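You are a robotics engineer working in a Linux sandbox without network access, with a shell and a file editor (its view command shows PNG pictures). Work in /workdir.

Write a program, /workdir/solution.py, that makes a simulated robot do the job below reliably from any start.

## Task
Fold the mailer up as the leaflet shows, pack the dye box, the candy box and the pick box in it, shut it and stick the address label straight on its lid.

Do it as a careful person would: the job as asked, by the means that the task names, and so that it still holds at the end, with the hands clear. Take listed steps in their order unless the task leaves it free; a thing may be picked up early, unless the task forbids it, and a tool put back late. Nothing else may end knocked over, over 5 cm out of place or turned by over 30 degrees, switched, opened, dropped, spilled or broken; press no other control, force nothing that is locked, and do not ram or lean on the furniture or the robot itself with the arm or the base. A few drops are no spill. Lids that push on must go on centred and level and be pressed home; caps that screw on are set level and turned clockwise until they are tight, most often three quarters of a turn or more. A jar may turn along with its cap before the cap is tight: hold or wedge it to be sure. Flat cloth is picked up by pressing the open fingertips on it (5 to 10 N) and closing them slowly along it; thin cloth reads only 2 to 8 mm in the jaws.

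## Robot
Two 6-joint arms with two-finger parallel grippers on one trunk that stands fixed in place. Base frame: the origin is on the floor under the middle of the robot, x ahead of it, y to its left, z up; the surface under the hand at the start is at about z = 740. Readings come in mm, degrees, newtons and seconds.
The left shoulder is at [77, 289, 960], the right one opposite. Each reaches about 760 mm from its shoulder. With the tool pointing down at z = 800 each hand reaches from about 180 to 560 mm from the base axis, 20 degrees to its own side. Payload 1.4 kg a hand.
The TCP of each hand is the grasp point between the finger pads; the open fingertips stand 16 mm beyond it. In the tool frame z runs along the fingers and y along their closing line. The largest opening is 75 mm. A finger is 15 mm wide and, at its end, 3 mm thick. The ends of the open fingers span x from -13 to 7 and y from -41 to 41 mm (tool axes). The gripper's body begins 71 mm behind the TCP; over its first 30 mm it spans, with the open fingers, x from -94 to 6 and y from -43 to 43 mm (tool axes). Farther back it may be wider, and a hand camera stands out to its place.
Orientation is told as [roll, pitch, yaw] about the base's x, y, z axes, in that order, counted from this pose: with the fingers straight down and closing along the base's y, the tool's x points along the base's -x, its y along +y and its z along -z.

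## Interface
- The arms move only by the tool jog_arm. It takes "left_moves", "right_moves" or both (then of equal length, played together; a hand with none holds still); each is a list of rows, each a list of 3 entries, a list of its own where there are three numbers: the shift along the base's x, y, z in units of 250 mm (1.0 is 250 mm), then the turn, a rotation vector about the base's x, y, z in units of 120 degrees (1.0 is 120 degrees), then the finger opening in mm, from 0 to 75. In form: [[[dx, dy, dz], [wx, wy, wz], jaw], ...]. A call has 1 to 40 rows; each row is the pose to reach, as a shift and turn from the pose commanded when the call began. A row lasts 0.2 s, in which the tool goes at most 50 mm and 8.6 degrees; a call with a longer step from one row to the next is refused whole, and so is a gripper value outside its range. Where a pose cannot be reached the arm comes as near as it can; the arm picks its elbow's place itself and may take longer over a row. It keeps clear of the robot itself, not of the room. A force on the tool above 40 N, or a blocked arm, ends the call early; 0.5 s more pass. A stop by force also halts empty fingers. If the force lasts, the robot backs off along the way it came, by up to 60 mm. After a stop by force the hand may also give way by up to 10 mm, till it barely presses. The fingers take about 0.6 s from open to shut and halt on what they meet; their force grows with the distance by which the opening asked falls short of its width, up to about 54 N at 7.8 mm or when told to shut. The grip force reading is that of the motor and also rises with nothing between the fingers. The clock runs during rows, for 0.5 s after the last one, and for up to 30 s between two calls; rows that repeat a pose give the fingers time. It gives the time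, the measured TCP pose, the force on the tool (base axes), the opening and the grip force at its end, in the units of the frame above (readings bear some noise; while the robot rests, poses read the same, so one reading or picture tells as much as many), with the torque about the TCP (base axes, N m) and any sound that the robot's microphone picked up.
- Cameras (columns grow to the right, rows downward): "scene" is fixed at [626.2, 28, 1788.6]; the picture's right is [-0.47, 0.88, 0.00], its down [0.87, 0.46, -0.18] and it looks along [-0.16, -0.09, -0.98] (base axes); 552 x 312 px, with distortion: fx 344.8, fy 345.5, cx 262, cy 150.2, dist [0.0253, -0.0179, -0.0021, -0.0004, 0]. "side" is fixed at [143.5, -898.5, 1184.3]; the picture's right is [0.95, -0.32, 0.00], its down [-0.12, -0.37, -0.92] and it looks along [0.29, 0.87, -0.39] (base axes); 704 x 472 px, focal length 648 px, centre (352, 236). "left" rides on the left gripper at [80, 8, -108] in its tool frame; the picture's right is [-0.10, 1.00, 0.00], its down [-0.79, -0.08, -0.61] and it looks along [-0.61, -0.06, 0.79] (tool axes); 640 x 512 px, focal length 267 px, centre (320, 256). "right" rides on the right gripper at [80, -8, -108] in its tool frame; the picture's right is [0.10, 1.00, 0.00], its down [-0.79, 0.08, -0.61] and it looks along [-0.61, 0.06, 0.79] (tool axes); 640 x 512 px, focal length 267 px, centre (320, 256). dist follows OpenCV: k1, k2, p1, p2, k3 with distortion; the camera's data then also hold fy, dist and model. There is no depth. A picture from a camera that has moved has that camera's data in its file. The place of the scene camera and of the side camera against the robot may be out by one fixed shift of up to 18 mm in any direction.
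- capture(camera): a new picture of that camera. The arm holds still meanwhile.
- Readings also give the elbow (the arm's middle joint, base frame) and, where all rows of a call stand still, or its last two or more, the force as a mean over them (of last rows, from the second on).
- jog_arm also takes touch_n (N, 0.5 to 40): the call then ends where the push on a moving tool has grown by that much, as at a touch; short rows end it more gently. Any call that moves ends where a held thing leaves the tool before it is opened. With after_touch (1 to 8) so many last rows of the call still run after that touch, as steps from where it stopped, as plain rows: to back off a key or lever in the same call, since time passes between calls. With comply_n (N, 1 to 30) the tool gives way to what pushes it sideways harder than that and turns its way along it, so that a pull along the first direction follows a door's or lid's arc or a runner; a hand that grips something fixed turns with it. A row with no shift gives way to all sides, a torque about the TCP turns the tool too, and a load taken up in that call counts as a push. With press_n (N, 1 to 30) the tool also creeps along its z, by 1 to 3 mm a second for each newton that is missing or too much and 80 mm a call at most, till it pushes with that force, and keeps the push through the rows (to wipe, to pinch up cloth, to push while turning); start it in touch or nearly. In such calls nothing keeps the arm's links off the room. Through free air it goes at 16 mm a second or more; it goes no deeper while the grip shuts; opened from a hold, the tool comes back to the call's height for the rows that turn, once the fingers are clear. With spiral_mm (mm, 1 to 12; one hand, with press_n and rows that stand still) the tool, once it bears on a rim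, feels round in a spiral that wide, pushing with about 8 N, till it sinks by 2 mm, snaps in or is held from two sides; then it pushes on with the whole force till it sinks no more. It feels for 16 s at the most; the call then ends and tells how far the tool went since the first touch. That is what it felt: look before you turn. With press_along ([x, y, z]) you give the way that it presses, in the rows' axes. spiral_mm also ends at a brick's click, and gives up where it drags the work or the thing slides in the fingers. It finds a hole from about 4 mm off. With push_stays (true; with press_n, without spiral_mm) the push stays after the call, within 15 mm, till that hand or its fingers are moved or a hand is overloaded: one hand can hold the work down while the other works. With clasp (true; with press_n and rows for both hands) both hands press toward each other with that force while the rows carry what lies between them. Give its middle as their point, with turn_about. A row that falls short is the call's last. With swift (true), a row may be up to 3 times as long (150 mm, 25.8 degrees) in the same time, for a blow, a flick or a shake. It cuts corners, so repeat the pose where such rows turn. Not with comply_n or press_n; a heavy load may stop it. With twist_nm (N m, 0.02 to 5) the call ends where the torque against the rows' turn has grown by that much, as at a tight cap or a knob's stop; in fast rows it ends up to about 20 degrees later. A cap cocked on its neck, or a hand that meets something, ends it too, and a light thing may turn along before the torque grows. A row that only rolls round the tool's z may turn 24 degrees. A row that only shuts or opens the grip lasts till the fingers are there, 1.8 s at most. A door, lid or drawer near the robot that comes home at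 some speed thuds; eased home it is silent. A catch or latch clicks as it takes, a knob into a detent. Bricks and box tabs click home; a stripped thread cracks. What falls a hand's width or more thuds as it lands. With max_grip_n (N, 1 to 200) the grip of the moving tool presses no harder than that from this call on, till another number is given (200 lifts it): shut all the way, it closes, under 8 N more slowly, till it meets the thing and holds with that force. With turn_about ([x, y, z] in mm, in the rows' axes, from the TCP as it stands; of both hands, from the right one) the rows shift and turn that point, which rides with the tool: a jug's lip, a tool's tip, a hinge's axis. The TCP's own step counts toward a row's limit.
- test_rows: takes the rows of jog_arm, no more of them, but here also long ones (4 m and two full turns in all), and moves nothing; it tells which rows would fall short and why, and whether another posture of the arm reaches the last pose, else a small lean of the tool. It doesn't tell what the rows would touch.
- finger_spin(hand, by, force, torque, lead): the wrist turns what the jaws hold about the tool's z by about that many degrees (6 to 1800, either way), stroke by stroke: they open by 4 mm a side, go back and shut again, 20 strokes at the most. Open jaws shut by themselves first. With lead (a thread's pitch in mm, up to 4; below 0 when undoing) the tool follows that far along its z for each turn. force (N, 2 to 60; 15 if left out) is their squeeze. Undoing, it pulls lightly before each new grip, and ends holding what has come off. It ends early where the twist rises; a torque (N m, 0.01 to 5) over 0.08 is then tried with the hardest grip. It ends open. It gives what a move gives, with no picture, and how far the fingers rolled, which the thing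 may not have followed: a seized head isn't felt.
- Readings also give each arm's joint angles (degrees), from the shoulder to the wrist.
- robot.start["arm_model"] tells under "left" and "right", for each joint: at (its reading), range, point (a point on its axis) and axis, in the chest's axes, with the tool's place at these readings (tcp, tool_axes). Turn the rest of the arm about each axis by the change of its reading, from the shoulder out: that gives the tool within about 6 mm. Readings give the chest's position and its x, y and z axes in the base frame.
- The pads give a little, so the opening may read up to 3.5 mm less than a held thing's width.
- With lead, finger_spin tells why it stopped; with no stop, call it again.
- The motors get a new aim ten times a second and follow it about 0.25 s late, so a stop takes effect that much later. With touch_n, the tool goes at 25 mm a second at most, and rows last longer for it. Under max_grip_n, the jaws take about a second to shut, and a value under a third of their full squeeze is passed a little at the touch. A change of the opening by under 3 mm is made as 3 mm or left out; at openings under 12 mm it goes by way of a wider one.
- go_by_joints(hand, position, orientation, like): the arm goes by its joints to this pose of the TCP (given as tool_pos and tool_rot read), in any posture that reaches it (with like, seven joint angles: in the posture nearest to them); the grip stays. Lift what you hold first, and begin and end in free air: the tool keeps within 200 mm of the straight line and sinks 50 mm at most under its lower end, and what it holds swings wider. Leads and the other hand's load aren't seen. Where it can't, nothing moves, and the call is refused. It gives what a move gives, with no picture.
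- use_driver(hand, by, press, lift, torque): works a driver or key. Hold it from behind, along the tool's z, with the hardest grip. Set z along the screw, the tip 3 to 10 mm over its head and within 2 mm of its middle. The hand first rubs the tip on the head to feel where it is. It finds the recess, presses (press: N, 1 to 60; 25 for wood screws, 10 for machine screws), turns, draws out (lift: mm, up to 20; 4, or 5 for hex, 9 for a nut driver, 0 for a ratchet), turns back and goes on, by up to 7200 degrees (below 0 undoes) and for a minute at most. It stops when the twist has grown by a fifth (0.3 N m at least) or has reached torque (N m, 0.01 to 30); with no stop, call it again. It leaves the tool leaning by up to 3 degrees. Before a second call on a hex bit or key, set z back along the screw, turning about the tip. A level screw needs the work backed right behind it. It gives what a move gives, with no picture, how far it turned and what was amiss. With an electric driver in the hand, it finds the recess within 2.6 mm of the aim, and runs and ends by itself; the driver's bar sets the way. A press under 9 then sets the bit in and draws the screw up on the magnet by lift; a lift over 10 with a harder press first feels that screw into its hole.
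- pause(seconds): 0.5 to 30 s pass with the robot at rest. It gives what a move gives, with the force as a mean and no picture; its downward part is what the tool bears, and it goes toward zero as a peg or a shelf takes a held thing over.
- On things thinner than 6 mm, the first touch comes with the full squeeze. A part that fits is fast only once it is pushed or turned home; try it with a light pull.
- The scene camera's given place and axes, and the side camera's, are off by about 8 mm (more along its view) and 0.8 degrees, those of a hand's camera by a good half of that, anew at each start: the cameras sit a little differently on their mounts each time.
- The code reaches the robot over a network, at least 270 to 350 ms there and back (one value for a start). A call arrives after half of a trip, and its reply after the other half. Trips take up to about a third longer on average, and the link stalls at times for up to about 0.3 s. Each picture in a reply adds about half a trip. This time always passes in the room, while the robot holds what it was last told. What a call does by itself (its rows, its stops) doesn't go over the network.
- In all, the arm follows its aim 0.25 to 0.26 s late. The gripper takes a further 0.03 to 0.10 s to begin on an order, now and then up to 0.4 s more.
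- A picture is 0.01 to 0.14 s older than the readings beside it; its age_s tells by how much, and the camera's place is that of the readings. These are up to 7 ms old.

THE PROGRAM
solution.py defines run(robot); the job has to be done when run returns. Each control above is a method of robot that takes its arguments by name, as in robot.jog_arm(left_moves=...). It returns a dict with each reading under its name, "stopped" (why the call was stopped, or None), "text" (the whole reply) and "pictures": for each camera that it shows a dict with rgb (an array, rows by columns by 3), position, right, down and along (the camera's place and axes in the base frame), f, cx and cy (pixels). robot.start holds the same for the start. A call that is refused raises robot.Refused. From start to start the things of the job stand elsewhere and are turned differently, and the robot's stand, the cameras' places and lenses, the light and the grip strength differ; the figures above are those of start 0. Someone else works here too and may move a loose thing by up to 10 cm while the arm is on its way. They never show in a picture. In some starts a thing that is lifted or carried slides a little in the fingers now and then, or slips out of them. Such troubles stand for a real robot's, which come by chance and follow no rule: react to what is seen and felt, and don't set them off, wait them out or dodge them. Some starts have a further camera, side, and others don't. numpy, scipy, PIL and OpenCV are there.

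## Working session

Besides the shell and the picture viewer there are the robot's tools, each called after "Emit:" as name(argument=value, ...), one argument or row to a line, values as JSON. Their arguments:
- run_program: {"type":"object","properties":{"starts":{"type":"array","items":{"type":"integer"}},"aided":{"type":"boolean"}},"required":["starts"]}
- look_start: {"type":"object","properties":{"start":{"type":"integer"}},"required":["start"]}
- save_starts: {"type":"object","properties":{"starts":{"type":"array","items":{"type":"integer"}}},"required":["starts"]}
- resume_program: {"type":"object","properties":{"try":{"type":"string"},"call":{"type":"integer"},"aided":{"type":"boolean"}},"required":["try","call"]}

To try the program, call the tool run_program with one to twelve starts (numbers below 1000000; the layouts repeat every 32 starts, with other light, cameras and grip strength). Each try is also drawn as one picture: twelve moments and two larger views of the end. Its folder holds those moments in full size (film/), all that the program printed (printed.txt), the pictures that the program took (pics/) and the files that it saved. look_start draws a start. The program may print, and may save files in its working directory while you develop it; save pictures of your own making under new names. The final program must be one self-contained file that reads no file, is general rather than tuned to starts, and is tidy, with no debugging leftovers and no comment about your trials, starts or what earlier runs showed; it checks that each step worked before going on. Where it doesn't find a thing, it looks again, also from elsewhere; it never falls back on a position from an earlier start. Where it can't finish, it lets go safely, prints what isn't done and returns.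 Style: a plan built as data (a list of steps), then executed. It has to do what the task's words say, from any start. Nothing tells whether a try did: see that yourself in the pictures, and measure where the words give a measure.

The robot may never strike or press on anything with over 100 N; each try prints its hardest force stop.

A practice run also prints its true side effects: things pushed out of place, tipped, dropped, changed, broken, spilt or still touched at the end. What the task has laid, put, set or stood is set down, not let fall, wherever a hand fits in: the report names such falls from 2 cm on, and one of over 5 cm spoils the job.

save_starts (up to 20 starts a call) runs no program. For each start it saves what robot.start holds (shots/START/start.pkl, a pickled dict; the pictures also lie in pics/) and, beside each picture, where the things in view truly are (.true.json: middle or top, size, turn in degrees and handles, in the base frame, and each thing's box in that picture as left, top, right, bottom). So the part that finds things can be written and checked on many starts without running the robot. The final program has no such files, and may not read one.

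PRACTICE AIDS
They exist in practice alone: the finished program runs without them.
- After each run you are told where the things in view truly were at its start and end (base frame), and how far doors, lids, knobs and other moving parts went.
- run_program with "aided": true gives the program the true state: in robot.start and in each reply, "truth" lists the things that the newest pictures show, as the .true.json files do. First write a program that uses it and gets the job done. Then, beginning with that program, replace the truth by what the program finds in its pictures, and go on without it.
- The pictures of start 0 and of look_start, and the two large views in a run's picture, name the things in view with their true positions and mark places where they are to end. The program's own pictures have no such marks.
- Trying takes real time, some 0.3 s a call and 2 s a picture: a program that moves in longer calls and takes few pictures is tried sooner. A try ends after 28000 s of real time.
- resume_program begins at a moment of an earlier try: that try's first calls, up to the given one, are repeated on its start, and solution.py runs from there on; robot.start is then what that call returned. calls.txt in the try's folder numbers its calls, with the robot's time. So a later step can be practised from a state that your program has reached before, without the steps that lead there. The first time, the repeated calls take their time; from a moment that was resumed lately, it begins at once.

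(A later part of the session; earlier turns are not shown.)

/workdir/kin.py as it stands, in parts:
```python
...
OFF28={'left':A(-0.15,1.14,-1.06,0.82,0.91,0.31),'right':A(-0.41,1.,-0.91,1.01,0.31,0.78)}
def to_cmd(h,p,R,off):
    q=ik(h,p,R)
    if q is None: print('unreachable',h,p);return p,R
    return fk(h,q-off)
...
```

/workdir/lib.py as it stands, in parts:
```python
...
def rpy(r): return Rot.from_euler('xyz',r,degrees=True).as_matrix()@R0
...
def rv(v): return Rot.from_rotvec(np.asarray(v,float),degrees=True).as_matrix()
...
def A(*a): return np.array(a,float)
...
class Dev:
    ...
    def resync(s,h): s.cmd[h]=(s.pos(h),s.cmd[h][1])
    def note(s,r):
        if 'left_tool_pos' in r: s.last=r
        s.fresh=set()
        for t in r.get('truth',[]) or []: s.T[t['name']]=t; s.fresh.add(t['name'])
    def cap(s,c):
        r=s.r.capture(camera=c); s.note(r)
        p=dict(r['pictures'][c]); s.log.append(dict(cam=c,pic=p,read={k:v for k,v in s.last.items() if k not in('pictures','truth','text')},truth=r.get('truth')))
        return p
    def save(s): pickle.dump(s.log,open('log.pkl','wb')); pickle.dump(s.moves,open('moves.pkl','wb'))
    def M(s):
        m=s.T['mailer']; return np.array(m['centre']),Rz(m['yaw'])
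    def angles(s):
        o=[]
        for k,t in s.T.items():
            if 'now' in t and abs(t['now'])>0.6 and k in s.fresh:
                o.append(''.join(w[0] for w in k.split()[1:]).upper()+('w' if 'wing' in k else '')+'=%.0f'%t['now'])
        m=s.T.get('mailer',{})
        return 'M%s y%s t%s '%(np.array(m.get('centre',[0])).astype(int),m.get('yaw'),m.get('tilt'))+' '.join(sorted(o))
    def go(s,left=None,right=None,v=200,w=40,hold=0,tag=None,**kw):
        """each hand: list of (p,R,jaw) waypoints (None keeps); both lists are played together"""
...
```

View /workdir/v/m.png

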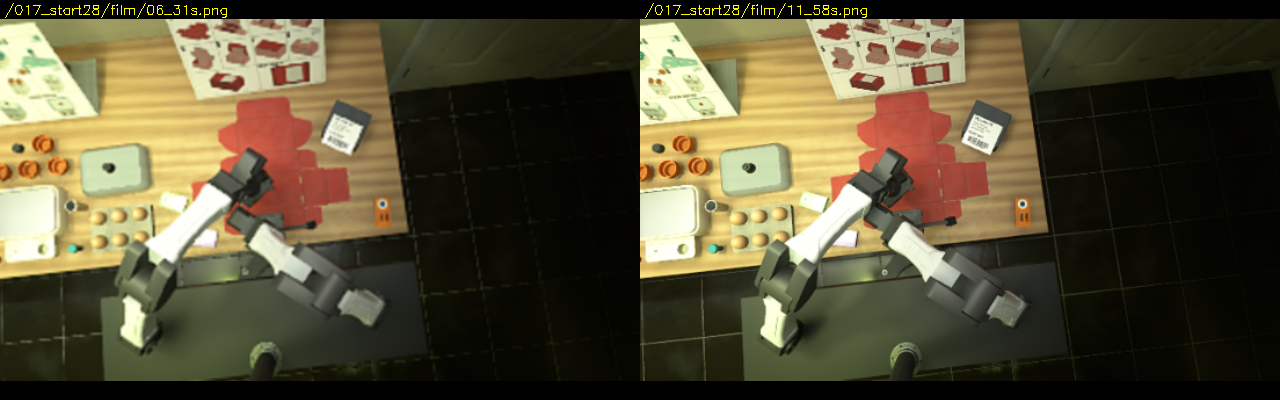

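```bash
cd /workdir; ls; cat lib.py; cat kin.py
```

```text
__pycache__
calfit.py
comp.py
kin.py
lib.py
montage.py
pics
rect.py
runs
shots
solution.py
start0
survey.py
v
vis.py
"""development helpers (not part of the final program)"""
import numpy as np, time, os, pickle, json, re
from scipy.spatial.transform import Rotation as Rot
np.set_printoptions(precision=1,suppress=True,linewidth=200)
R0=np.diag([-1.,1,-1])
def rpy(r): return Rot.from_euler('xyz',r,degrees=True).as_matrix()@R0
def to_rpy(R): return Rot.from_matrix(R@R0).as_euler('xyz',degrees=True)
def rv(v): return Rot.from_rotvec(np.asarray(v,float),degrees=True).as_matrix()
def logR(R): return Rot.from_matrix(R).as_rotvec(degrees=True)
def Rz(a): return rv([0,0,a])
def A(*a): return np.array(a,float)
HANDS=('left','right')
class Dev:
    def __init__(s,robot):
        s.r=robot; s.last=robot.start; s.T={}; s.log=[]; s.moves=[]
        s.cmd={}; s.jaw={h:s.last[h+'_opening'] for h in HANDS}
        for h in HANDS: s.jaw[h]=min(75,s.jaw[h]); s.sync(h)
        s.note(s.last)
    def pos(s,h): return np.array(s.last[h+'_tool_pos'])
    def rot(s,h): return rpy(s.last[h+'_tool_rot'])
    def force(s,h): return np.array(s.last[h+'_contact_force'])
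    def sync(s,h): s.cmd[h]=(s.pos(h),s.rot(h))
    def resync(s,h): s.cmd[h]=(s.pos(h),s.cmd[h][1])
    def note(s,r):
        if 'left_tool_pos' in r: s.last=r
        s.fresh=set()
        for t in r.get('truth',[]) or []: s.T[t['name']]=t; s.fresh.add(t['name'])
    def cap(s,c):
        r=s.r.capture(camera=c); s.note(r)
        p=dict(r['pictures'][c]); s.log.append(dict(cam=c,pic=p,read={k:v for k,v in s.last.items() if k not in('pictures','truth','text')},truth=r.get('truth')))
        return p
    def save(s): pickle.dump(s.log,open('log.pkl','wb')); pickle.dump(s.moves,open('moves.pkl','wb'))
    def M(s):
        m=s.T['mailer']; return np.array(m['centre']),Rz(m['yaw'])
    def angles(s):
        o=[]
        for k,t in s.T.items():
            if 'now' in t and abs(t['now'])>0.6 and k in s.fresh:
                o.append(''.join(w[0] for w in k.split()[1:]).upper()+('w' if 'wing' in k else '')+'=%.0f'%t['now'])
        m=s.T.get('mailer',{})
        return 'M%s y%s t%s '%(np.array(m.get('centre',[0])).astype(int),m.get('yaw'),m.get('tilt'))+' '.join(sorted(o))
    def go(s,left=None,right=None,v=200,w=40,hold=0,tag=None,**kw):
        """each hand: list of (p,R,jaw) waypoints (None keeps); both lists are played together"""
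        W={h:x for h,x in(('left',left),('right',right)) if x is not None}
        W={h:(x if isinstance(x,list) else [x]) for h,x in W.items()}
        n=max(len(x) for x in W.values()); rows={h:[] for h in W}
        cur={h:(*s.cmd[h],s.jaw[h]) for h in W}
        for i in range(n):
            nx={}
            for h,x in W.items():
                q=tuple(x[min(i,len(x)-1)])+(None,None)
                nx[h]=(cur[h][0] if q[0] is None else np.asarray(q[0],float),cur[h][1] if q[1] is None else q[1],cur[h][2] if q[2] is None else q[2])
            k=int(np.ceil(max(max(np.linalg.norm(nx[h][0]-cur[h][0])/(v*.2),np.linalg.norm(logR(nx[h][1]@cur[h][1].T))/(w*.2),1e-6) for h in W)))
            for h in W:
                d=logR(nx[h][1]@cur[h][1].T)
                for j in range(1,k+1): rows[h].append((cur[h][0]+(nx[h][0]-cur[h][0])*j/k,rv(d*j/k)@cur[h][1],nx[h][2]))
            cur=nx
        for h in W: rows[h]+=[rows[h][-1]]*hold
        N=len(next(iter(rows.values())))
        for a in range(0,N,40):
            mv={h+'_moves':[[((p-s.cmd[h][0])/250).tolist(),(logR(R@s.cmd[h][1].T)/120).tolist(),float(j)] for p,R,j in rows[h][a:a+40]] for h in W}
            r=s.r.jog_arm(**mv,**kw); s.note(r)
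            odd=[k+': '+str(r[k]) for k in r if not k.startswith(('left_','right_','chest','left joints','right joints')) and k not in('stopped','text','time','truth','pictures')]
            for h in W:
                part=rows[h][a:a+40];p,R,j=part[-1]; was=s.cmd[h]
                if r['stopped'] or any('reach' in o for o in odd):
                    m=re.search(r'row (\d+)',str(r['stopped'] or odd));k=min(int(m.group(1)) if m else len(part),len(part))-1
                    p0,Ra=(part[k-1][:2] if k else was);p1,Rb,j=part[k];dd=p1-p0;L=np.linalg.norm(dd)
                    if L>.5:
                        f=(s.pos(h)-p0)@dd/L**2; p=p0+f*dd;R=rv(np.clip(f,0,1)*logR(Rb@Ra.T))@Ra
                    else: p,R=p1,Rb
                    if 'touch_n' not in kw: p=s.pos(h)
                if 'press_n' in kw:
                    al=np.array(kw.get('press_along',R[:,2]),float);al/=np.linalg.norm(al);p=p+al*(al@(s.pos(h)-p)+(.5 if abs(al[2])>.8 else 2)*max(0,-al@s.force(h)))
                s.cmd[h]=(p,R); s.jaw[h]=j
            s.moves.append(dict(cmd=dict(s.cmd),kw=kw,hands=list(W),read={k:v for k,v in r.items() if k not in('pictures','truth','text')}))
            if (r['stopped'] or odd) and not ('touch_n' in kw and 'changed by' in str(r['stopped'])): print('   !',str(r['stopped'])[:90],[o[:160] for o in odd if o[:9]!='stopped i'])
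            if r['stopped']: break
        if tag is not None:
            print(tag,'t=%.0f'%r['time'],*['%s p%s e%s F%s'%(h[0],*[x.round().astype(int) for x in(s.pos(h),s.pos(h)-s.cmd[h][0],s.force(h))]) for h in W],'|',s.angles())
        return r
from lib import *
SIDE={'left':1,'right':-1}
LIM=np.array([[-148,173],[-88,118],[2,175],[-88,88],[2,178],[-118,118]],float)
def chain(h):
    s=SIDE[h]
    P=np.array([[60,300*s,960],[80,300*s,960],[80,300*s,1224],[20,300*s,1469],[20,300*s,1543],[20,300*s,1543]],float)
    Ax=np.array([[0,0,-s],[0,1,0],[0,1,0],[0,1,0],[-s,0,0],[0,1,0]],float)
    return P,Ax,A(64,133.7*s,1543),np.array([[1,0,0],[0,0,-s],[0,s,0]],float)
def fk(h,q,full=False):
    P,Ax,p,R=chain(h); Q=np.eye(3);t=np.zeros(3);pts=[];ax=[]
    for i in range(6):
        pts.append(Q@P[i]+t);ax.append(Q@Ax[i])
        r=rv(Ax[i]*q[i]); t=t+Q@(P[i]-r@P[i]);Q=Q@r
    return (Q@p+t,Q@R,np.array(pts),np.array(ax)) if full else (Q@p+t,Q@R)
def ik(h,p,R):
    s=SIDE[h];W=p-166.3*R[:,2]-44*R[:,0]-A(60,300*s,960)
    az=np.arctan2(W[1],W[0]);e=A(np.cos(az),np.sin(az),0);n=A(-e[1],e[0],0)
    z=R[:,2];q5=np.degrees(np.arccos(np.clip(-s*z@n,-1,1)))
    pitch=np.arctan2(z@e,z[2])%(2*np.pi)
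    r=W@e-20-74*np.sin(pitch);u=W[2]-74*np.cos(pitch);D=np.hypot(r,u);L1,L2=264,np.hypot(60,245)
    c=(D*D-L1*L1-L2*L2)/(2*L1*L2)
    if abs(c)>1: return None
    b=np.arccos(c);q2=np.arctan2(r,u)-np.arctan2(L2*np.sin(b),L1+L2*np.cos(b));q3=b+np.arctan2(60,245)
    x0=e*np.cos(pitch)-A(0,0,np.sin(pitch))
    q6=-s*np.degrees(np.arctan2(np.cross(x0,R[:,0])@z,x0@R[:,0]))
    return A(-s*np.degrees(az),np.degrees(q2),np.degrees(q3),np.degrees(pitch-q2-q3),q5,q6)
def margin(h,p,R):
    q=ik(h,np.asarray(p,float),R)
    if q is None: return -99
    return min((q-LIM[:,0]).min(),(LIM[:,1]-q).min(),q[2]-22)
def joints(r,h): return np.delete(np.array(r[h+'_joint angles']),2)
if __name__=='__main__':
    for s in (0,7,13):
        d=pickle.load(open(f'shots/{s}/start.pkl','rb'))
        for h in HANDS:
            q=joints(d,h);p,R=fk(h,q);print(p-d[h+'_tool_pos'],to_rpy(R)-d[h+'_tool_rot'],ik(h,p,R)-q)
    for pitch in (30,15,0,-15,-30,-45,-60,-75,-90):
        for z in (756,830,900):
            ok=[r for r in range(0,900,10) if margin('right',A(60+r,-300,z),rpy([0,pitch,0]))>2]
            print(pitch,z,(ok[0],ok[-1]) if ok else None,end=' | ')
        print()
KP=A(320,320,320,36,15,12)
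OFF28={'left':A(-0.15,1.14,-1.06,0.82,0.91,0.31),'right':A(-0.41,1.,-0.91,1.01,0.31,0.78)}
def to_cmd(h,p,R,off):
    q=ik(h,p,R)
    if q is None: print('unreachable',h,p);return p,R
    return fk(h,q-off)
def to_true(h,p,R,off): return fk(h,ik(h,p,R)+off)
```

```bash
cd /workdir; cat vis.py; cat rect.py; cat solution.py; cat calfit.py
```

```text
from rect import *
from scipy.ndimage import map_coordinates
def mirror(p): return [(-u,v) for u,v in p[::-1]]
def sym(p): return p+mirror(p)
def flipv(p): return [(u,-v) for u,v in p[::-1]]
EAR=[(100,61.5),(149.5,61.5),(153.5,65.5),(153.5,110.5),(129,124),(100,126.5)]
WING=[(92.5,131.5),(104.6,133.6),(114.7,138.6),(124.8,146.1),(134.9,156.2),(152.8,180.8),(152.8,214.5),(92.5,236.3)]
# name: parent, hinge point, hinge axis, outline (anticlockwise)
PANELS={'base':(None,(0,0),(1,0),sym([(103.3,-59),(103.3,59)])),
 'front':('base',(0,-59),(-1,0),[(0,-118.2),(7.3,-121.2),(10.3,-128.5),(100,-128.5),(100,-59),(-100,-59),(-100,-128.5),(-10.3,-128.5),(-7.3,-121.2)]),
 'back':('base',(0,59),(1,0),sym([(100,59),(100,129.2)])),
 'lid':('back',(0,129.2),(1,0),sym([(92.5,129.2),(92.5,243.6)])),
 'flap':('lid',(0,243.6),(1,0),sym([(88.7,243.6),(88.7,287),(86,296),(79,303.5),(70,306.6)]))}
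for s,n in((1,'R'),(-1,'L')):
    f=(lambda p:p) if s>0 else mirror
    for k,par,u,poly in(('outer','base',103.3,[(103.3,-59.2),(173.3,-59.2),(173.3,59.2),(103.3,59.2)]),('top','outer'+n,173.3,[(173.3,-56),(180.1,-55.7),(180.1,55.7),(173.3,56)]),
        ('inner','top'+n,180.1,[(180.1,-55.7),(247.3,-53),(247.3,53),(180.1,55.7)]),('bear','back',100,EAR),('fear','front',100,flipv(EAR)),('wing','lid',92.5,WING)):
        PANELS[k+n]=(par,(s*u,0),(0,-s),f(poly))
TRUE={'front':'front wall','back':'back wall','lid':'lid','flap':'tuck flap'}
for n,w in(('R','right'),('L','left')):
    for k,t in(('outer','outer wall'),('top','wall top'),('inner','inner wall'),('bear','back ear'),('fear','front ear'),('wing','lid wing')): TRUE[k+n]=w+' '+t
def frames(ang):
    F={}
    for k,(par,h,a,_) in PANELS.items():
        if par is None: F[k]=(np.eye(3),np.zeros(3));continue
        R,t=F[par];h=A(*h,0);r=rv(A(*a,0)*ang.get(k,0.));F[k]=(R@r,t+R@(h-r@h))
    return F
def inside(poly,P):
    poly=np.asarray(poly);a=poly;b=np.roll(poly,-1,0);x=P[:,0,None];y=P[:,1,None]
    with np.errstate(all='ignore'):
        return (((a[:,1]>y)!=(b[:,1]>y))&(x<(b[:,0]-a[:,0])*(y-a[:,1])/(b[:,1]-a[:,1])+a[:,0])).sum(1)%2==1
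def edge_samples(step=5):
    S={}
    for k,(_,_,_,poly) in PANELS.items():
        p=np.array(poly,float);o=[]
        for a,b in zip(p,np.roll(p,-1,0)):
            L=np.linalg.norm(b-a);n=max(1,int(L/step));t=(b-a)/L
            for i in range(n): o.append([*(a+(b-a)*(i+.5)/n),*t])
        S[k]=np.array(o)
    return S
SAMPLES=edge_samples()
def covered(F,eye,X,skip=None):
    """is there card on the ray from eye through X (mailer frame)"""
    hit=np.zeros(len(X),bool);D=X-eye
    for k,(R,t) in F.items():
        e=(eye-t)@R;d=D@R
        with np.errstate(all='ignore'): s=-e[2]/d[:,2]
        hit|=(s>0)&inside(PANELS[k][3],e[:2]+s[:,None]*d[:,:2])
    return hit
def redness(rgb):
    f=rgb.astype(np.float32);return f[...,0]-1.7*f[...,1]
def moved(p,x,pivot):
    """camera p after a turn x[3:] (degrees) about pivot and a shift x[:3]"""
    r=rv(x[3:]);q=dict(p);q['position']=pivot+r@(p['position']-pivot)+x[:3]
    for k in('right','down','along'): q[k]=r@p[k]
    return q
def silhouette(p,c,Q,ang,gap=4):
    F=frames(ang);eye=(p['position']-c)@Q;X=[];T=[];N=[];K=[];Lc=[]
    for k,(R,t) in F.items():
        s=SAMPLES[k];z=np.zeros((len(s),1));x=np.hstack([s[:,:2],z]);tg=np.hstack([s[:,2:],z])@R.T;w=x@R.T+t
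        n=np.cross(tg,w-eye);n/=np.linalg.norm(n,axis=1)[:,None]
        n*=np.sign((n*(np.hstack([s[:,3:],-s[:,2:3],z])@R.T)).sum(1))[:,None]
        x[:,2]=1.4*np.sign(n@R[:,2])
        X.append(x@R.T+t);T.append(tg);N.append(n);K+=[k]*len(s);Lc.append(x)
    X,T,N,Lc=map(np.vstack,(X,T,N,Lc));K=np.array(K)
    ok=~covered(F,eye,X+N*1.)&~covered(F,eye,X+N*gap)&((X@Q.T+c-p['position'])@p['along']>40)
    return X[ok],N[ok],K[ok],Lc[ok]
def search(p,red,Xw,Nw,reach):
    a=project(p,Xw);n=project(p,Xw+Nw)-a;sc=np.linalg.norm(n,axis=1);n/=sc[:,None]
    ts=np.arange(-reach-3,reach+3.01,.5);pts=a[:,None]+n[:,None]*ts[None,:,None]
    v=map_coordinates(red,[pts[...,1],pts[...,0]],order=1,cval=np.nan)
    g=map_coordinates(p['rgb'][...,1],[pts[...,1],pts[...,0]],order=1,output=np.float32)
    r=v+1.7*g
    i=np.arange(6,len(ts)-7)
    good=(v[:,i]>0)&(v[:,i+1]<=0)&(v[:,i-5]>.12*r[:,i-5]+4)&(v[:,i+6]<-.1*r[:,i+6]-4)&(r[:,i+6]>.5*r[:,i-5])
    cost=np.where(good,np.abs(ts[i]),1e9);j=cost.argmin(1);k=np.arange(len(a));ok=cost[k,j]<1e8;j=i[j]
    with np.errstate(all='ignore'): t=ts[j]+.5*v[k,j]/(v[k,j]-v[k,j+1])
    return ok,a+n*t[:,None],n
def fit_camera(p,c,Q,ang={},reaches=(25,14,8,4,3,2),prior=(15,15,15,5,5,5)):
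    red=cv2.GaussianBlur(redness(p['rgb']),(0,0),.7);x=np.zeros(6);pv=p['position'];W=np.diag(1/np.array(prior,float)**2)
    for reach in reaches:
        q=moved(p,x,pv);X,N,K,_=silhouette(q,c,Q,ang);Xw=X@Q.T+c
        ok,m,n=search(q,red,Xw,N@Q.T,reach);Xw,m,n=Xw[ok],m[ok],n[ok]
        res=lambda x:((project(moved(p,x,pv),Xw)-m)*n).sum(1)
        for it in range(4):
            r=res(x);J=np.array([(res(x+e*.01)-r)/.01 for e in np.eye(6)]).T
            s=max(.6,reach/4);w=1/(1+(r/s)**2)/s**2/4
            H=J.T@(J*w[:,None]);x=x-np.linalg.solve(H+W,J.T@(w*r)+W@x)
    return moved(p,x,pv),x,H,res(x),m
def draw(p,c,Q,ang={},im=None,col=(255,255,0),s=1):
    im=cv2.resize(p['rgb'][...,::-1],None,fx=s,fy=s,interpolation=cv2.INTER_CUBIC) if im is None else im
    for k,(R,t) in frames(ang).items():
        P=np.array([[*a,1.4] for a in PANELS[k][3]])@R.T+t;W=P@Q.T+c
        if ((W-p['position'])@p['along']).min()>10: cv2.polylines(im,[(((project(p,W)+.5)*s-.5)*16).astype(np.int32)],True,col,1,cv2.LINE_AA,4)
    return im
if __name__=='__main__':
    L=pickle.load(open('runs/006_start28/log.pkl','rb'));c,Q=A(398,-48,741.4),Rz(-91);O=[]
    for l in L:
        p=l['pic'];t0=time.time();q,x,H,r,m=fit_camera(p,c,Q);h=l['cam']
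        s=''
        if h in HANDS:
            t=np.array(l['read'][h+'_tool_pos'])+16*rpy(l['read'][h+'_tool_rot'])[:,2];s=p['position']+rv(x[3:])@(t-p['position'])+x[:3]-t
            O.append((h,l['read'],p,q,x,H))
        print(h,x,len(r),'%.2f'%np.median(abs(r)),'tip',s,joints(l['read'],h).round() if h in HANDS else '')
    print(time.time()-t0);pickle.dump(O,open('v/fits.pkl','wb'))
from kin import *
import cv2
def camR(p): return np.array([p['right'],p['down'],p['along']],float)
def project(p,X):
    c=(np.asarray(X,float)-p['position'])@camR(p).T
    x=c[...,0]/c[...,2];y=c[...,1]/c[...,2]
    if 'dist' in p:
        k1,k2,p1,p2,k3=p['dist'][:5];r=x*x+y*y;g=1+r*(k1+r*(k2+r*k3))
        x,y=x*g+2*p1*x*y+p2*(r+2*x*x),y*g+p1*(r+2*y*y)+2*p2*x*y
    return np.stack([p['f']*x+p['cx'],p.get('fy',p['f'])*y+p['cy']],-1)
def rectify(p,c,Q,u=(-280,280),v=(-160,340),s=1.,z=743):
    U,V=np.meshgrid(np.arange(u[0],u[1],1/s),np.arange(v[1],v[0],-1/s))
    X=np.stack([U,V,0*U],-1)@Q.T+[c[0],c[1],z]
    m=project(p,X).astype(np.float32)
    m[((X-p['position'])@p['along'])<=0]=-9
    return cv2.remap(p['rgb'][...,::-1],m[...,0],m[...,1],cv2.INTER_CUBIC)
if __name__=='__main__':
    from montage import montage
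    L=pickle.load(open('runs/006_start28/log.pkl','rb'))
    ims=[rectify(l['pic'],A(398,-48,741),Rz(-91),s=.55) for l in L[:24]]
    montage(ims,6,'v/m.png')
import sys; sys.path.insert(0,'/workdir')
from kin import *
def run(robot):
    d=Dev(robot)
    def P(u,v,z):
        c,Q=d.M(); c[2]=740; return c+Q@A(u,v,z)
    def D(u,v,z): return P(u,v,z)-P(0,0,0)
    Rl=rv([-25,0,0])@rpy([0,0,-90])
    def tip(u,v,z,R,o=(0,0,16),j=0):
        h='left' if R is Rl else 'right'
        return (*to_cmd(h,P(u,v,z)-R@A(*o),R,OFF28[h]),j)
    def where(o): p,R=to_true('right',d.pos('right'),d.rot('right'),OFF28['right']);return (p+R@A(*o)-P(0,0,0))@d.M()[1]
    Rr=rv([0,-8,0])@rpy([0,0,89]);o=(0,20,16);j=40
    d.go(right=tip(22,-140,100,Rr,o,j));d.go(left=tip(22,45,100,Rl))
    d.go(left=tip(22,45,20,Rl),hold=2)
    d.go(left=tip(22,45,-10,Rl),touch_n=4);d.go(left=(None,),hold=8,press_n=16,press_along=[0,0,-1],push_stays=True)
    d.cap('side')
    for f in (4,7,11):
        d.go(right=tip(22,-135,14,Rr,o,j),hold=3);d.resync('right')
        d.go(right=tip(22,-134,-15,Rr,o,j),touch_n=4)
        p=d.cmd['right'][0]
        d.go(right=(p+D(0,10,0),),v=10,press_n=1.5,press_along=[0,0,-1])
        al=D(0,1,0).tolist()
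        d.go(right=(None,),hold=10,press_n=f,press_along=al);out=[]
        for k in range(7):
            d.go(right=(d.cmd['right'][0]+D(0,0,2+k),),v=10,press_n=f,press_along=al)
            w=where(o);F=d.force('right');a=d.T['mailer front wall']['now'];out.append('v%.0f z%.0f F%.0f,%.0f a%.0f'%(w[1],w[2],F[0],F[2],a))
            if w[2]>9 and a<3: break
        print(f,' | '.join(out))
        d.go(right=tip(22,-140,40,Rr,o,j),v=50,tag='rel')
    d.save()
from vis import *
from scipy.optimize import least_squares
O=pickle.load(open('v/fits.pkl','rb'))
def gtorque(h,q):
    p,R,P,Ax=fk(h,q,True)
    ms=[(1.2,(P[1]+P[2])/2,2),(1.0,(P[2]+P[3])/2,3),(.45,(P[3]+P[4])/2,4),(.4,P[4],5),(.7,P[4]+80*R[:,2],6)]
    return np.array([sum(np.cross(c-P[i],A(0,0,-9.81*m))@Ax[i] for m,c,n in ms if i<n)/1000 for i in range(6)])
for h in HANDS:
  D=[o for o in O if o[0]==h][:9]
  for mode in(0,1,2):
    def res(z,show=False):
        out=[z[:3]/8,z[3:6]/.5,z[6:12]/2,z[12:15]/.3]
        for _,rd,p,q,x,H in D:
            t=np.array(rd[h+'_tool_pos']);R=rpy(rd[h+'_tool_rot']);q0=ik(h,t,R)
            dq=z[6:12]*(mode>0)
            if mode>1: dq=dq+np.r_[0,z[12:15],0,0]*gtorque(h,q0)
            t1,R1=fk(h,q0+dq)
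            pos=t1+R1@(R.T@(p['position']-t)+z[:3]);Rc=R1@rv(z[3:6])@R.T
            e=np.r_[pos-p['position'],logR(Rc)]-x
            C=np.linalg.inv(H)+np.diag([.5,.5,.5,.1,.1,.1])**2
            out.append(np.linalg.cholesky(np.linalg.inv(C)).T@e)
            if show: print('    ',e,np.sqrt(np.diag(C)))
        return np.concatenate(out)
    r=least_squares(res,np.zeros(15));np.set_printoptions(precision=2)
    print(h,mode,'%.1f'%r.cost,r.x[:3],r.x[3:6],r.x[6:12],r.x[12:]);np.set_printoptions(precision=1)
  res(r.x,True)
```

View /workdir/start0/pics/000_side.png

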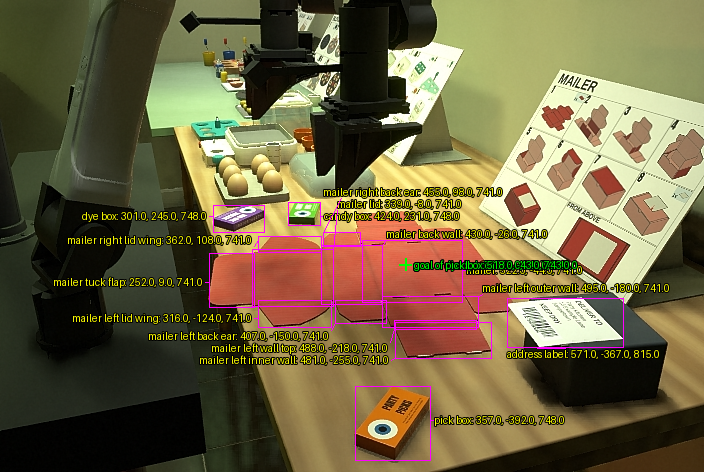

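```bash
cd /workdir; ls v runs runs/017_start28 runs/017_start28/film shots/28 shots/28/pics; cat runs/017_start28/printed.txt; cat montage.py
```

```text
runs:
003_start3
004_start3
005_start0
006_start28
007_start7
008_start28
009_start28
010_start28
011_start28
012_start28
013_start28
014_start28
015_start28
016_start28
017_start28

runs/017_start28:
calls.txt
film
film.png
log.pkl
moves.pkl
pics
printed.txt
solution.py

runs/017_start28/film:
00_0s.png
01_7s.png
02_13s.png
03_18s.png
04_25s.png
05_31s.png
06_31s.png
07_36s.png
08_42s.png
09_48s.png
10_53s.png
11_58s.png

shots/28:
pics
start.pkl

shots/28/pics:
000_left.json
000_left.png
000_left.true.json
000_right.json
000_right.png
000_right.true.json
000_scene.json
000_scene.png
000_scene.true.json
000_side.json
000_side.png
000_side.true.json

v:
blank.png
fits.pkl
l.png
m.png
m1.png
m2.png
   ! None ['right hand out of reach, approached as far as the arm can: row 11 (row 11: the arm would meet the other arm; short by 6.0 mm and 3.0 degrees)']
   ! None ['left hand out of reach, approached as far as the arm can: row 1 (row 1: the arm would meet the other arm; short by 19.0 mm and 8.0 degrees)']
   ! None ['left hand out of reach, approached as far as the arm can: row 8 (row 8: the arm would meet the other arm; short by 6.0 mm and 2.0 degrees)']
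   ! None ['left hand out of reach, approached as far as the arm can: row 1 (row 1: the arm would meet the other arm; short by 25.0 mm and 7.0 degrees)']
   ! None ["left hand out of reach, approached as far as the arm can: row 1 (row 1: the arm would meet the robot's body; short by 0.0 mm and 0.0 degrees)"]
4 v-129 z2 F-2,2 a-0 | v-127 z5 F-2,-0 a-0 | v-121 z8 F-2,-1 a-0 | v-113 z14 F-2,1 a-0
rel t=25 r p[292 -62 798] e[-2  2 -3] F[ 2  2 -2] | M[418 -47 742] y-91.0 t0 
   ! None ["right hand out of reach, approached as far as the arm can: row 9 (row 9: the arm would meet the robot's body; short by 0.0 mm and 0.0 degrees)"]
   ! None ["right hand out of reach, approached as far as the arm can: row 1 (row 1: the arm would meet the robot's body; short by 2.0 mm and 0.0 degrees)"]
   ! None ["right hand out of reach, approached as far as the arm can: row 1 (row 1: the arm would meet the robot's body; short by 1.0 mm and 0.0 degrees)"]
   ! None ["right hand out of reach, approached as far as the arm can: row 1 (row 1: the arm would meet the robot's body; short by 2.0 mm and 0.0 degrees)"]
   ! None ["right hand out of reach, approached as far as the arm can: row 1 (row 1: the arm would meet the robot's body; short by 2.0 mm and 0.0 degrees)"]
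   ! None ["right hand out of reach, approached as far as the arm can: row 1 (row 1: the arm would meet the robot's body; short by 2.0 mm and 0.0 degrees)"]
   ! None ["right hand out of reach, approached as far as the arm can: row 1 (row 1: the arm would meet the robot's body; short by 2.0 mm and 0.0 degrees)"]
   ! None ["right hand out of reach, approached as far as the arm can: row 1 (row 1: the arm would meet the robot's body; short by 2.0 mm and 0.0 degrees)"]
7 v-129 z1 F-4,4 a-0 | v-129 z1 F-5,4 a-0 | v-129 z1 F-3,4 a-0 | v-129 z1 F-4,4 a-0 | v-129 z1 F-4,4 a-0 | v-129 z1 F-4,4 a-0 | v-129 z1 F-4,4 a-0
rel t=42 r p[308 -60 799] e[ 1  3 -2] F[ 2  2 -1] | M[433 -46 742] y-90.0 t0 
   ! None ["right hand out of reach, approached as far as the arm can: row 1 (row 1: the arm would meet the robot's body; short by 0.0 mm and 0.0 degrees)"]
   ! None ["right hand out of reach, approached as far as the arm can: row 1 (row 1: the arm would meet the robot's body; short by 2.0 mm and 0.0 degrees)"]
   ! None ["right hand out of reach, approached as far as the arm can: row 1 (row 1: the arm would meet the robot's body; short by 1.0 mm and 0.0 degrees)"]
   ! None ["right hand out of reach, approached as far as the arm can: row 1 (row 1: the arm would meet the robot's body; short by 2.0 mm and 0.0 degrees)"]
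   ! None ["right hand out of reach, approached as far as the arm can: row 1 (row 1: the arm would meet the robot's body; short by 2.0 mm and 0.0 degrees)"]
   ! None ["right hand out of reach, approached as far as the arm can: row 1 (row 1: the arm would meet the robot's body; short by 2.0 mm and 0.0 degrees)"]
   ! None ["right hand out of reach, approached as far as the arm can: row 1 (row 1: the arm would meet the robot's body; short by 2.0 mm and 0.0 degrees)"]
   ! None ["right hand out of reach, approached as far as the arm can: row 1 (row 1: the arm would meet the robot's body; short by 2.0 mm and 0.0 degrees)"]
11 v-129 z1 F-3,1 a-0 | v-129 z1 F-3,2 a-0 | v-129 z1 F-3,2 a-0 | v-129 z1 F-3,2 a-0 | v-129 z1 F-3,2 a-0 | v-129 z1 F-3,2 a-0 | v-129 z1 F-2,2 a-0
rel t=58 r p[313 -62 797] e[ 1  3 -3] F[ 2  2 -2] | M[437 -46 742] y-90.0 t0 
import sys,cv2,numpy as np
def montage(files,cols,out,scale=1.0,labels=None):
    ims=[cv2.imread(f) if isinstance(f,str) else f for f in files]
    ims=[cv2.resize(i,None,fx=scale,fy=scale,interpolation=cv2.INTER_AREA if scale<1 else cv2.INTER_CUBIC) for i in ims]
    h=max(i.shape[0] for i in ims);w=max(i.shape[1] for i in ims)
    rows=(len(ims)+cols-1)//cols
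    M=np.zeros((rows*h,cols*w,3),np.uint8)
    for k,i in enumerate(ims):
        r,c=divmod(k,cols);M[r*h:r*h+i.shape[0],c*w:c*w+i.shape[1]]=i
        l=labels[k] if labels else (files[k][-28:] if isinstance(files[k],str) else str(k))
        cv2.putText(M,l,(c*w+4,r*h+14),0,0.45,(0,255,255),1)
    cv2.imwrite(out,M)
if __name__=='__main__':
    montage(sys.argv[4:],int(sys.argv[2]),sys.argv[1],float(sys.argv[3]))
```

```bash
cd /workdir; cat runs/012_start28/solution.py; cat runs/012_start28/printed.txt | cut -c1-260; python3 -c "
import json
for t in json.load(open('shots/28/pics/000_scene.true.json')): print(t)
" | cut -c1-330 | head -40
```

```text
import sys; sys.path.insert(0,'/workdir')
from kin import *
def run(robot):
    d=Dev(robot)
    def P(u,v,z):
        c,Q=d.M(); c[2]=740; return c+Q@A(u,v,z)
    def D(u,v,z): return P(u,v,z)-P(0,0,0)
    Rl=rpy([0,0,0])
    def tip(u,v,z,R,o=(0,0,16),j=0): return (P(u,v,z)-R@A(*o),R,j)
    d.go(left=tip(-70,-20,100,Rl),right=tip(275,0,140,Rl))
    d.go(left=tip(-70,-20,20,Rl),hold=2)
    d.go(left=tip(-70,-20,-10,Rl),touch_n=4);d.go(left=(None,),hold=8,press_n=14,push_stays=True)
    d.cap('side')
    for name,Rb,o,j in (('flat',rpy([0,0,-91]),(6.5,0,16),0),('side',rpy([0,0,0]),(0,2,16),0),('pad',rpy([0,0,0]),(0,-30,16),60)):
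      for tilt in(0,20,40):
        Rr=rv([tilt,0,0])@Rb; out=[]
        if name=='pad' and tilt==0: Rr=rv([8,0,0])@Rb
        d.go(right=tip(262,0,50,Rr,o,j))
        for f in(2,4,8):
            d.go(right=tip(262,0,14,Rr,o,j),hold=2);d.resync('right')
            d.go(right=tip(262,0,-15,Rr,o,j),touch_n=4);z0=d.pos('right')[2]
            p=d.cmd['right'][0]
            d.go(right=(p,),hold=16,press_n=f,press_along=D(-1,0,0).tolist());p=d.cmd['right'][0];F=d.force('right');t=(d.pos('right')+Rr@A(*o)-P(0,0,0))@d.M()[1]
            d.go(right=[(p,)]*4+[(p+D(0,0,16),)],v=12,press_n=f,press_along=D(-1,0,0).tolist())
            a=[d.T['mailer right '+k]['now'] for k in('outer wall','wall top','inner wall')]
            out.append('f%d z%.1f u%.0f F%.0f,%.0f>%.0f'%(f,t[2],t[0],F[1],F[2],sum(a)))
            d.go(right=tip(262,0,20,Rr,o,j),v=80)
        print(name,tilt,' | '.join(out),d.T['mailer']['centre'][1])
        d.go(right=tip(262,0,50,Rr,o,j))
    d.save()
flat 0 f2 z-0.8 u259 F-2,5>0 | f4 z-0.6 u258 F-6,5>0 | f8 z-1.2 u256 F-9,15>1 -48.0
flat 20 f2 z2.9 u260 F-1,2>1 | f4 z3.1 u257 F-7,3>1 | f8 z2.7 u253 F-10,9>1 -48.0
flat 40 f2 z12.3 u254 F-4,0>1 | f4 z12.2 u246 F-4,1>1 | f8 z11.4 u226 F-4,1>1 -48.0
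side 0 f2 z-0.6 u257 F-3,2>1 | f4 z-0.4 u246 F-5,1>9 | f8 z-0.3 u244 F-7,1>12 -48.0
side 20 f2 z-0.4 u251 F-3,3>1 | f4 z-0.4 u258 F-4,3>1 | f8 z-0.4 u255 F-9,6>6 -48.0
side 40 f2 z0.3 u252 F-4,-0>2 | f4 z0.1 u250 F-5,1>7 | f8 z-0.2 u247 F-10,5>6 -48.0
pad 0 f2 z-0.8 u245 F-3,0>8 | f4 z-1.4 u244 F-4,0>8 | f8 z-1.7 u241 F-7,1>11 -48.0
pad 20 f2 z-0.6 u249 F-3,2>1 | f4 z-1.2 u257 F-6,4>1 | f8 z-1.9 u244 F-5,5>6 -48.0
pad 40 f2 z0.1 u251 F-4,-0>2 | f4 z-0.6 u254 F-8,4>2 | f8 z-1.3 u253 F-9,9>5 -48.0
time_s
things
```

View /workdir/shots/28/pics/000_scene.png

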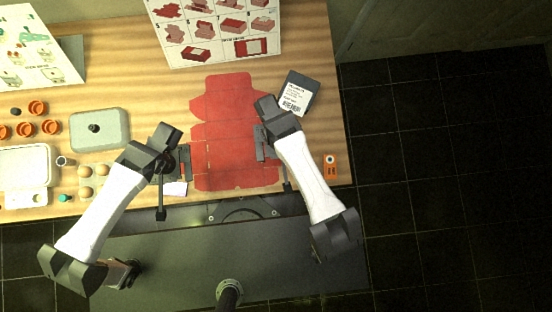

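```bash
cd /workdir; cat > solution.py <<'E'
import sys; sys.path.insert(0,'/workdir')
from kin import *
def run(robot):
    d=Dev(robot)
    def P(u,v,z):
        c,Q=d.M(); c[2]=740; return c+Q@A(u,v,z)
    def D(u,v,z): return P(u,v,z)-P(0,0,0)
    Rl=rv([25,0,0])@rpy([0,0,0]);Rl=rv([-20,0,0])@rpy([0,0,0])
    def tip(u,v,z,R,o=(0,0,16),j=0):
        h='left' if R is Rl else 'right'
        return (*to_cmd(h,P(u,v,z)-R@A(*o),R,OFF28[h]),j)
    d.go(left=tip(-70,0,100,Rl),right=tip(262,0,100,rpy([0,0,0])))
    d.go(left=tip(-70,0,20,Rl),hold=2)
    d.go(left=tip(-70,0,-10,Rl),touch_n=4);d.go(left=(None,),hold=8,press_n=16,press_along=[0,0,-1],push_stays=True)
    T=lambda a:rv([a,0,0])@rpy([0,0,0])
    d.go(right=tip(254,0,14,T(0)),hold=3);d.resync('right')
    d.go(right=tip(254,0,-15,T(0)),touch_n=4,tag='touch')
    al=D(-1,0,0).tolist()
    d.go(right=(None,),hold=16,press_n=6,press_along=al,tag='edge');p=d.cmd['right'][0]
    d.go(right=(p+D(0,0,25),),v=12,press_n=6,press_along=al,tag='lift')
    d.cap('side')
    d.go(right=tip(236,0,22,T(45)),v=40,w=30,tag='tilt');d.cap('side')
    d.go(right=tip(200,0,20,T(45)),v=40,tag='under');d.cap('side')
    d.go(right=tip(160,0,20,T(45)),v=40,tag='under');d.cap('side')
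    for u,a in((135,45),(115,35),(100,20),(85,20),(70,20)):
        d.go(right=tip(u,0,35,T(a)),v=40,hold=3,tag='push%d'%u);d.cap('side')
        d.go(right=tip(165,0,12,T(55)),v=60,hold=3,tag='  back')
    r=robot.pause(seconds=20);d.note(r);print(d.angles());d.cap('side')
    d.save()
E
```

```text
(no output)
```

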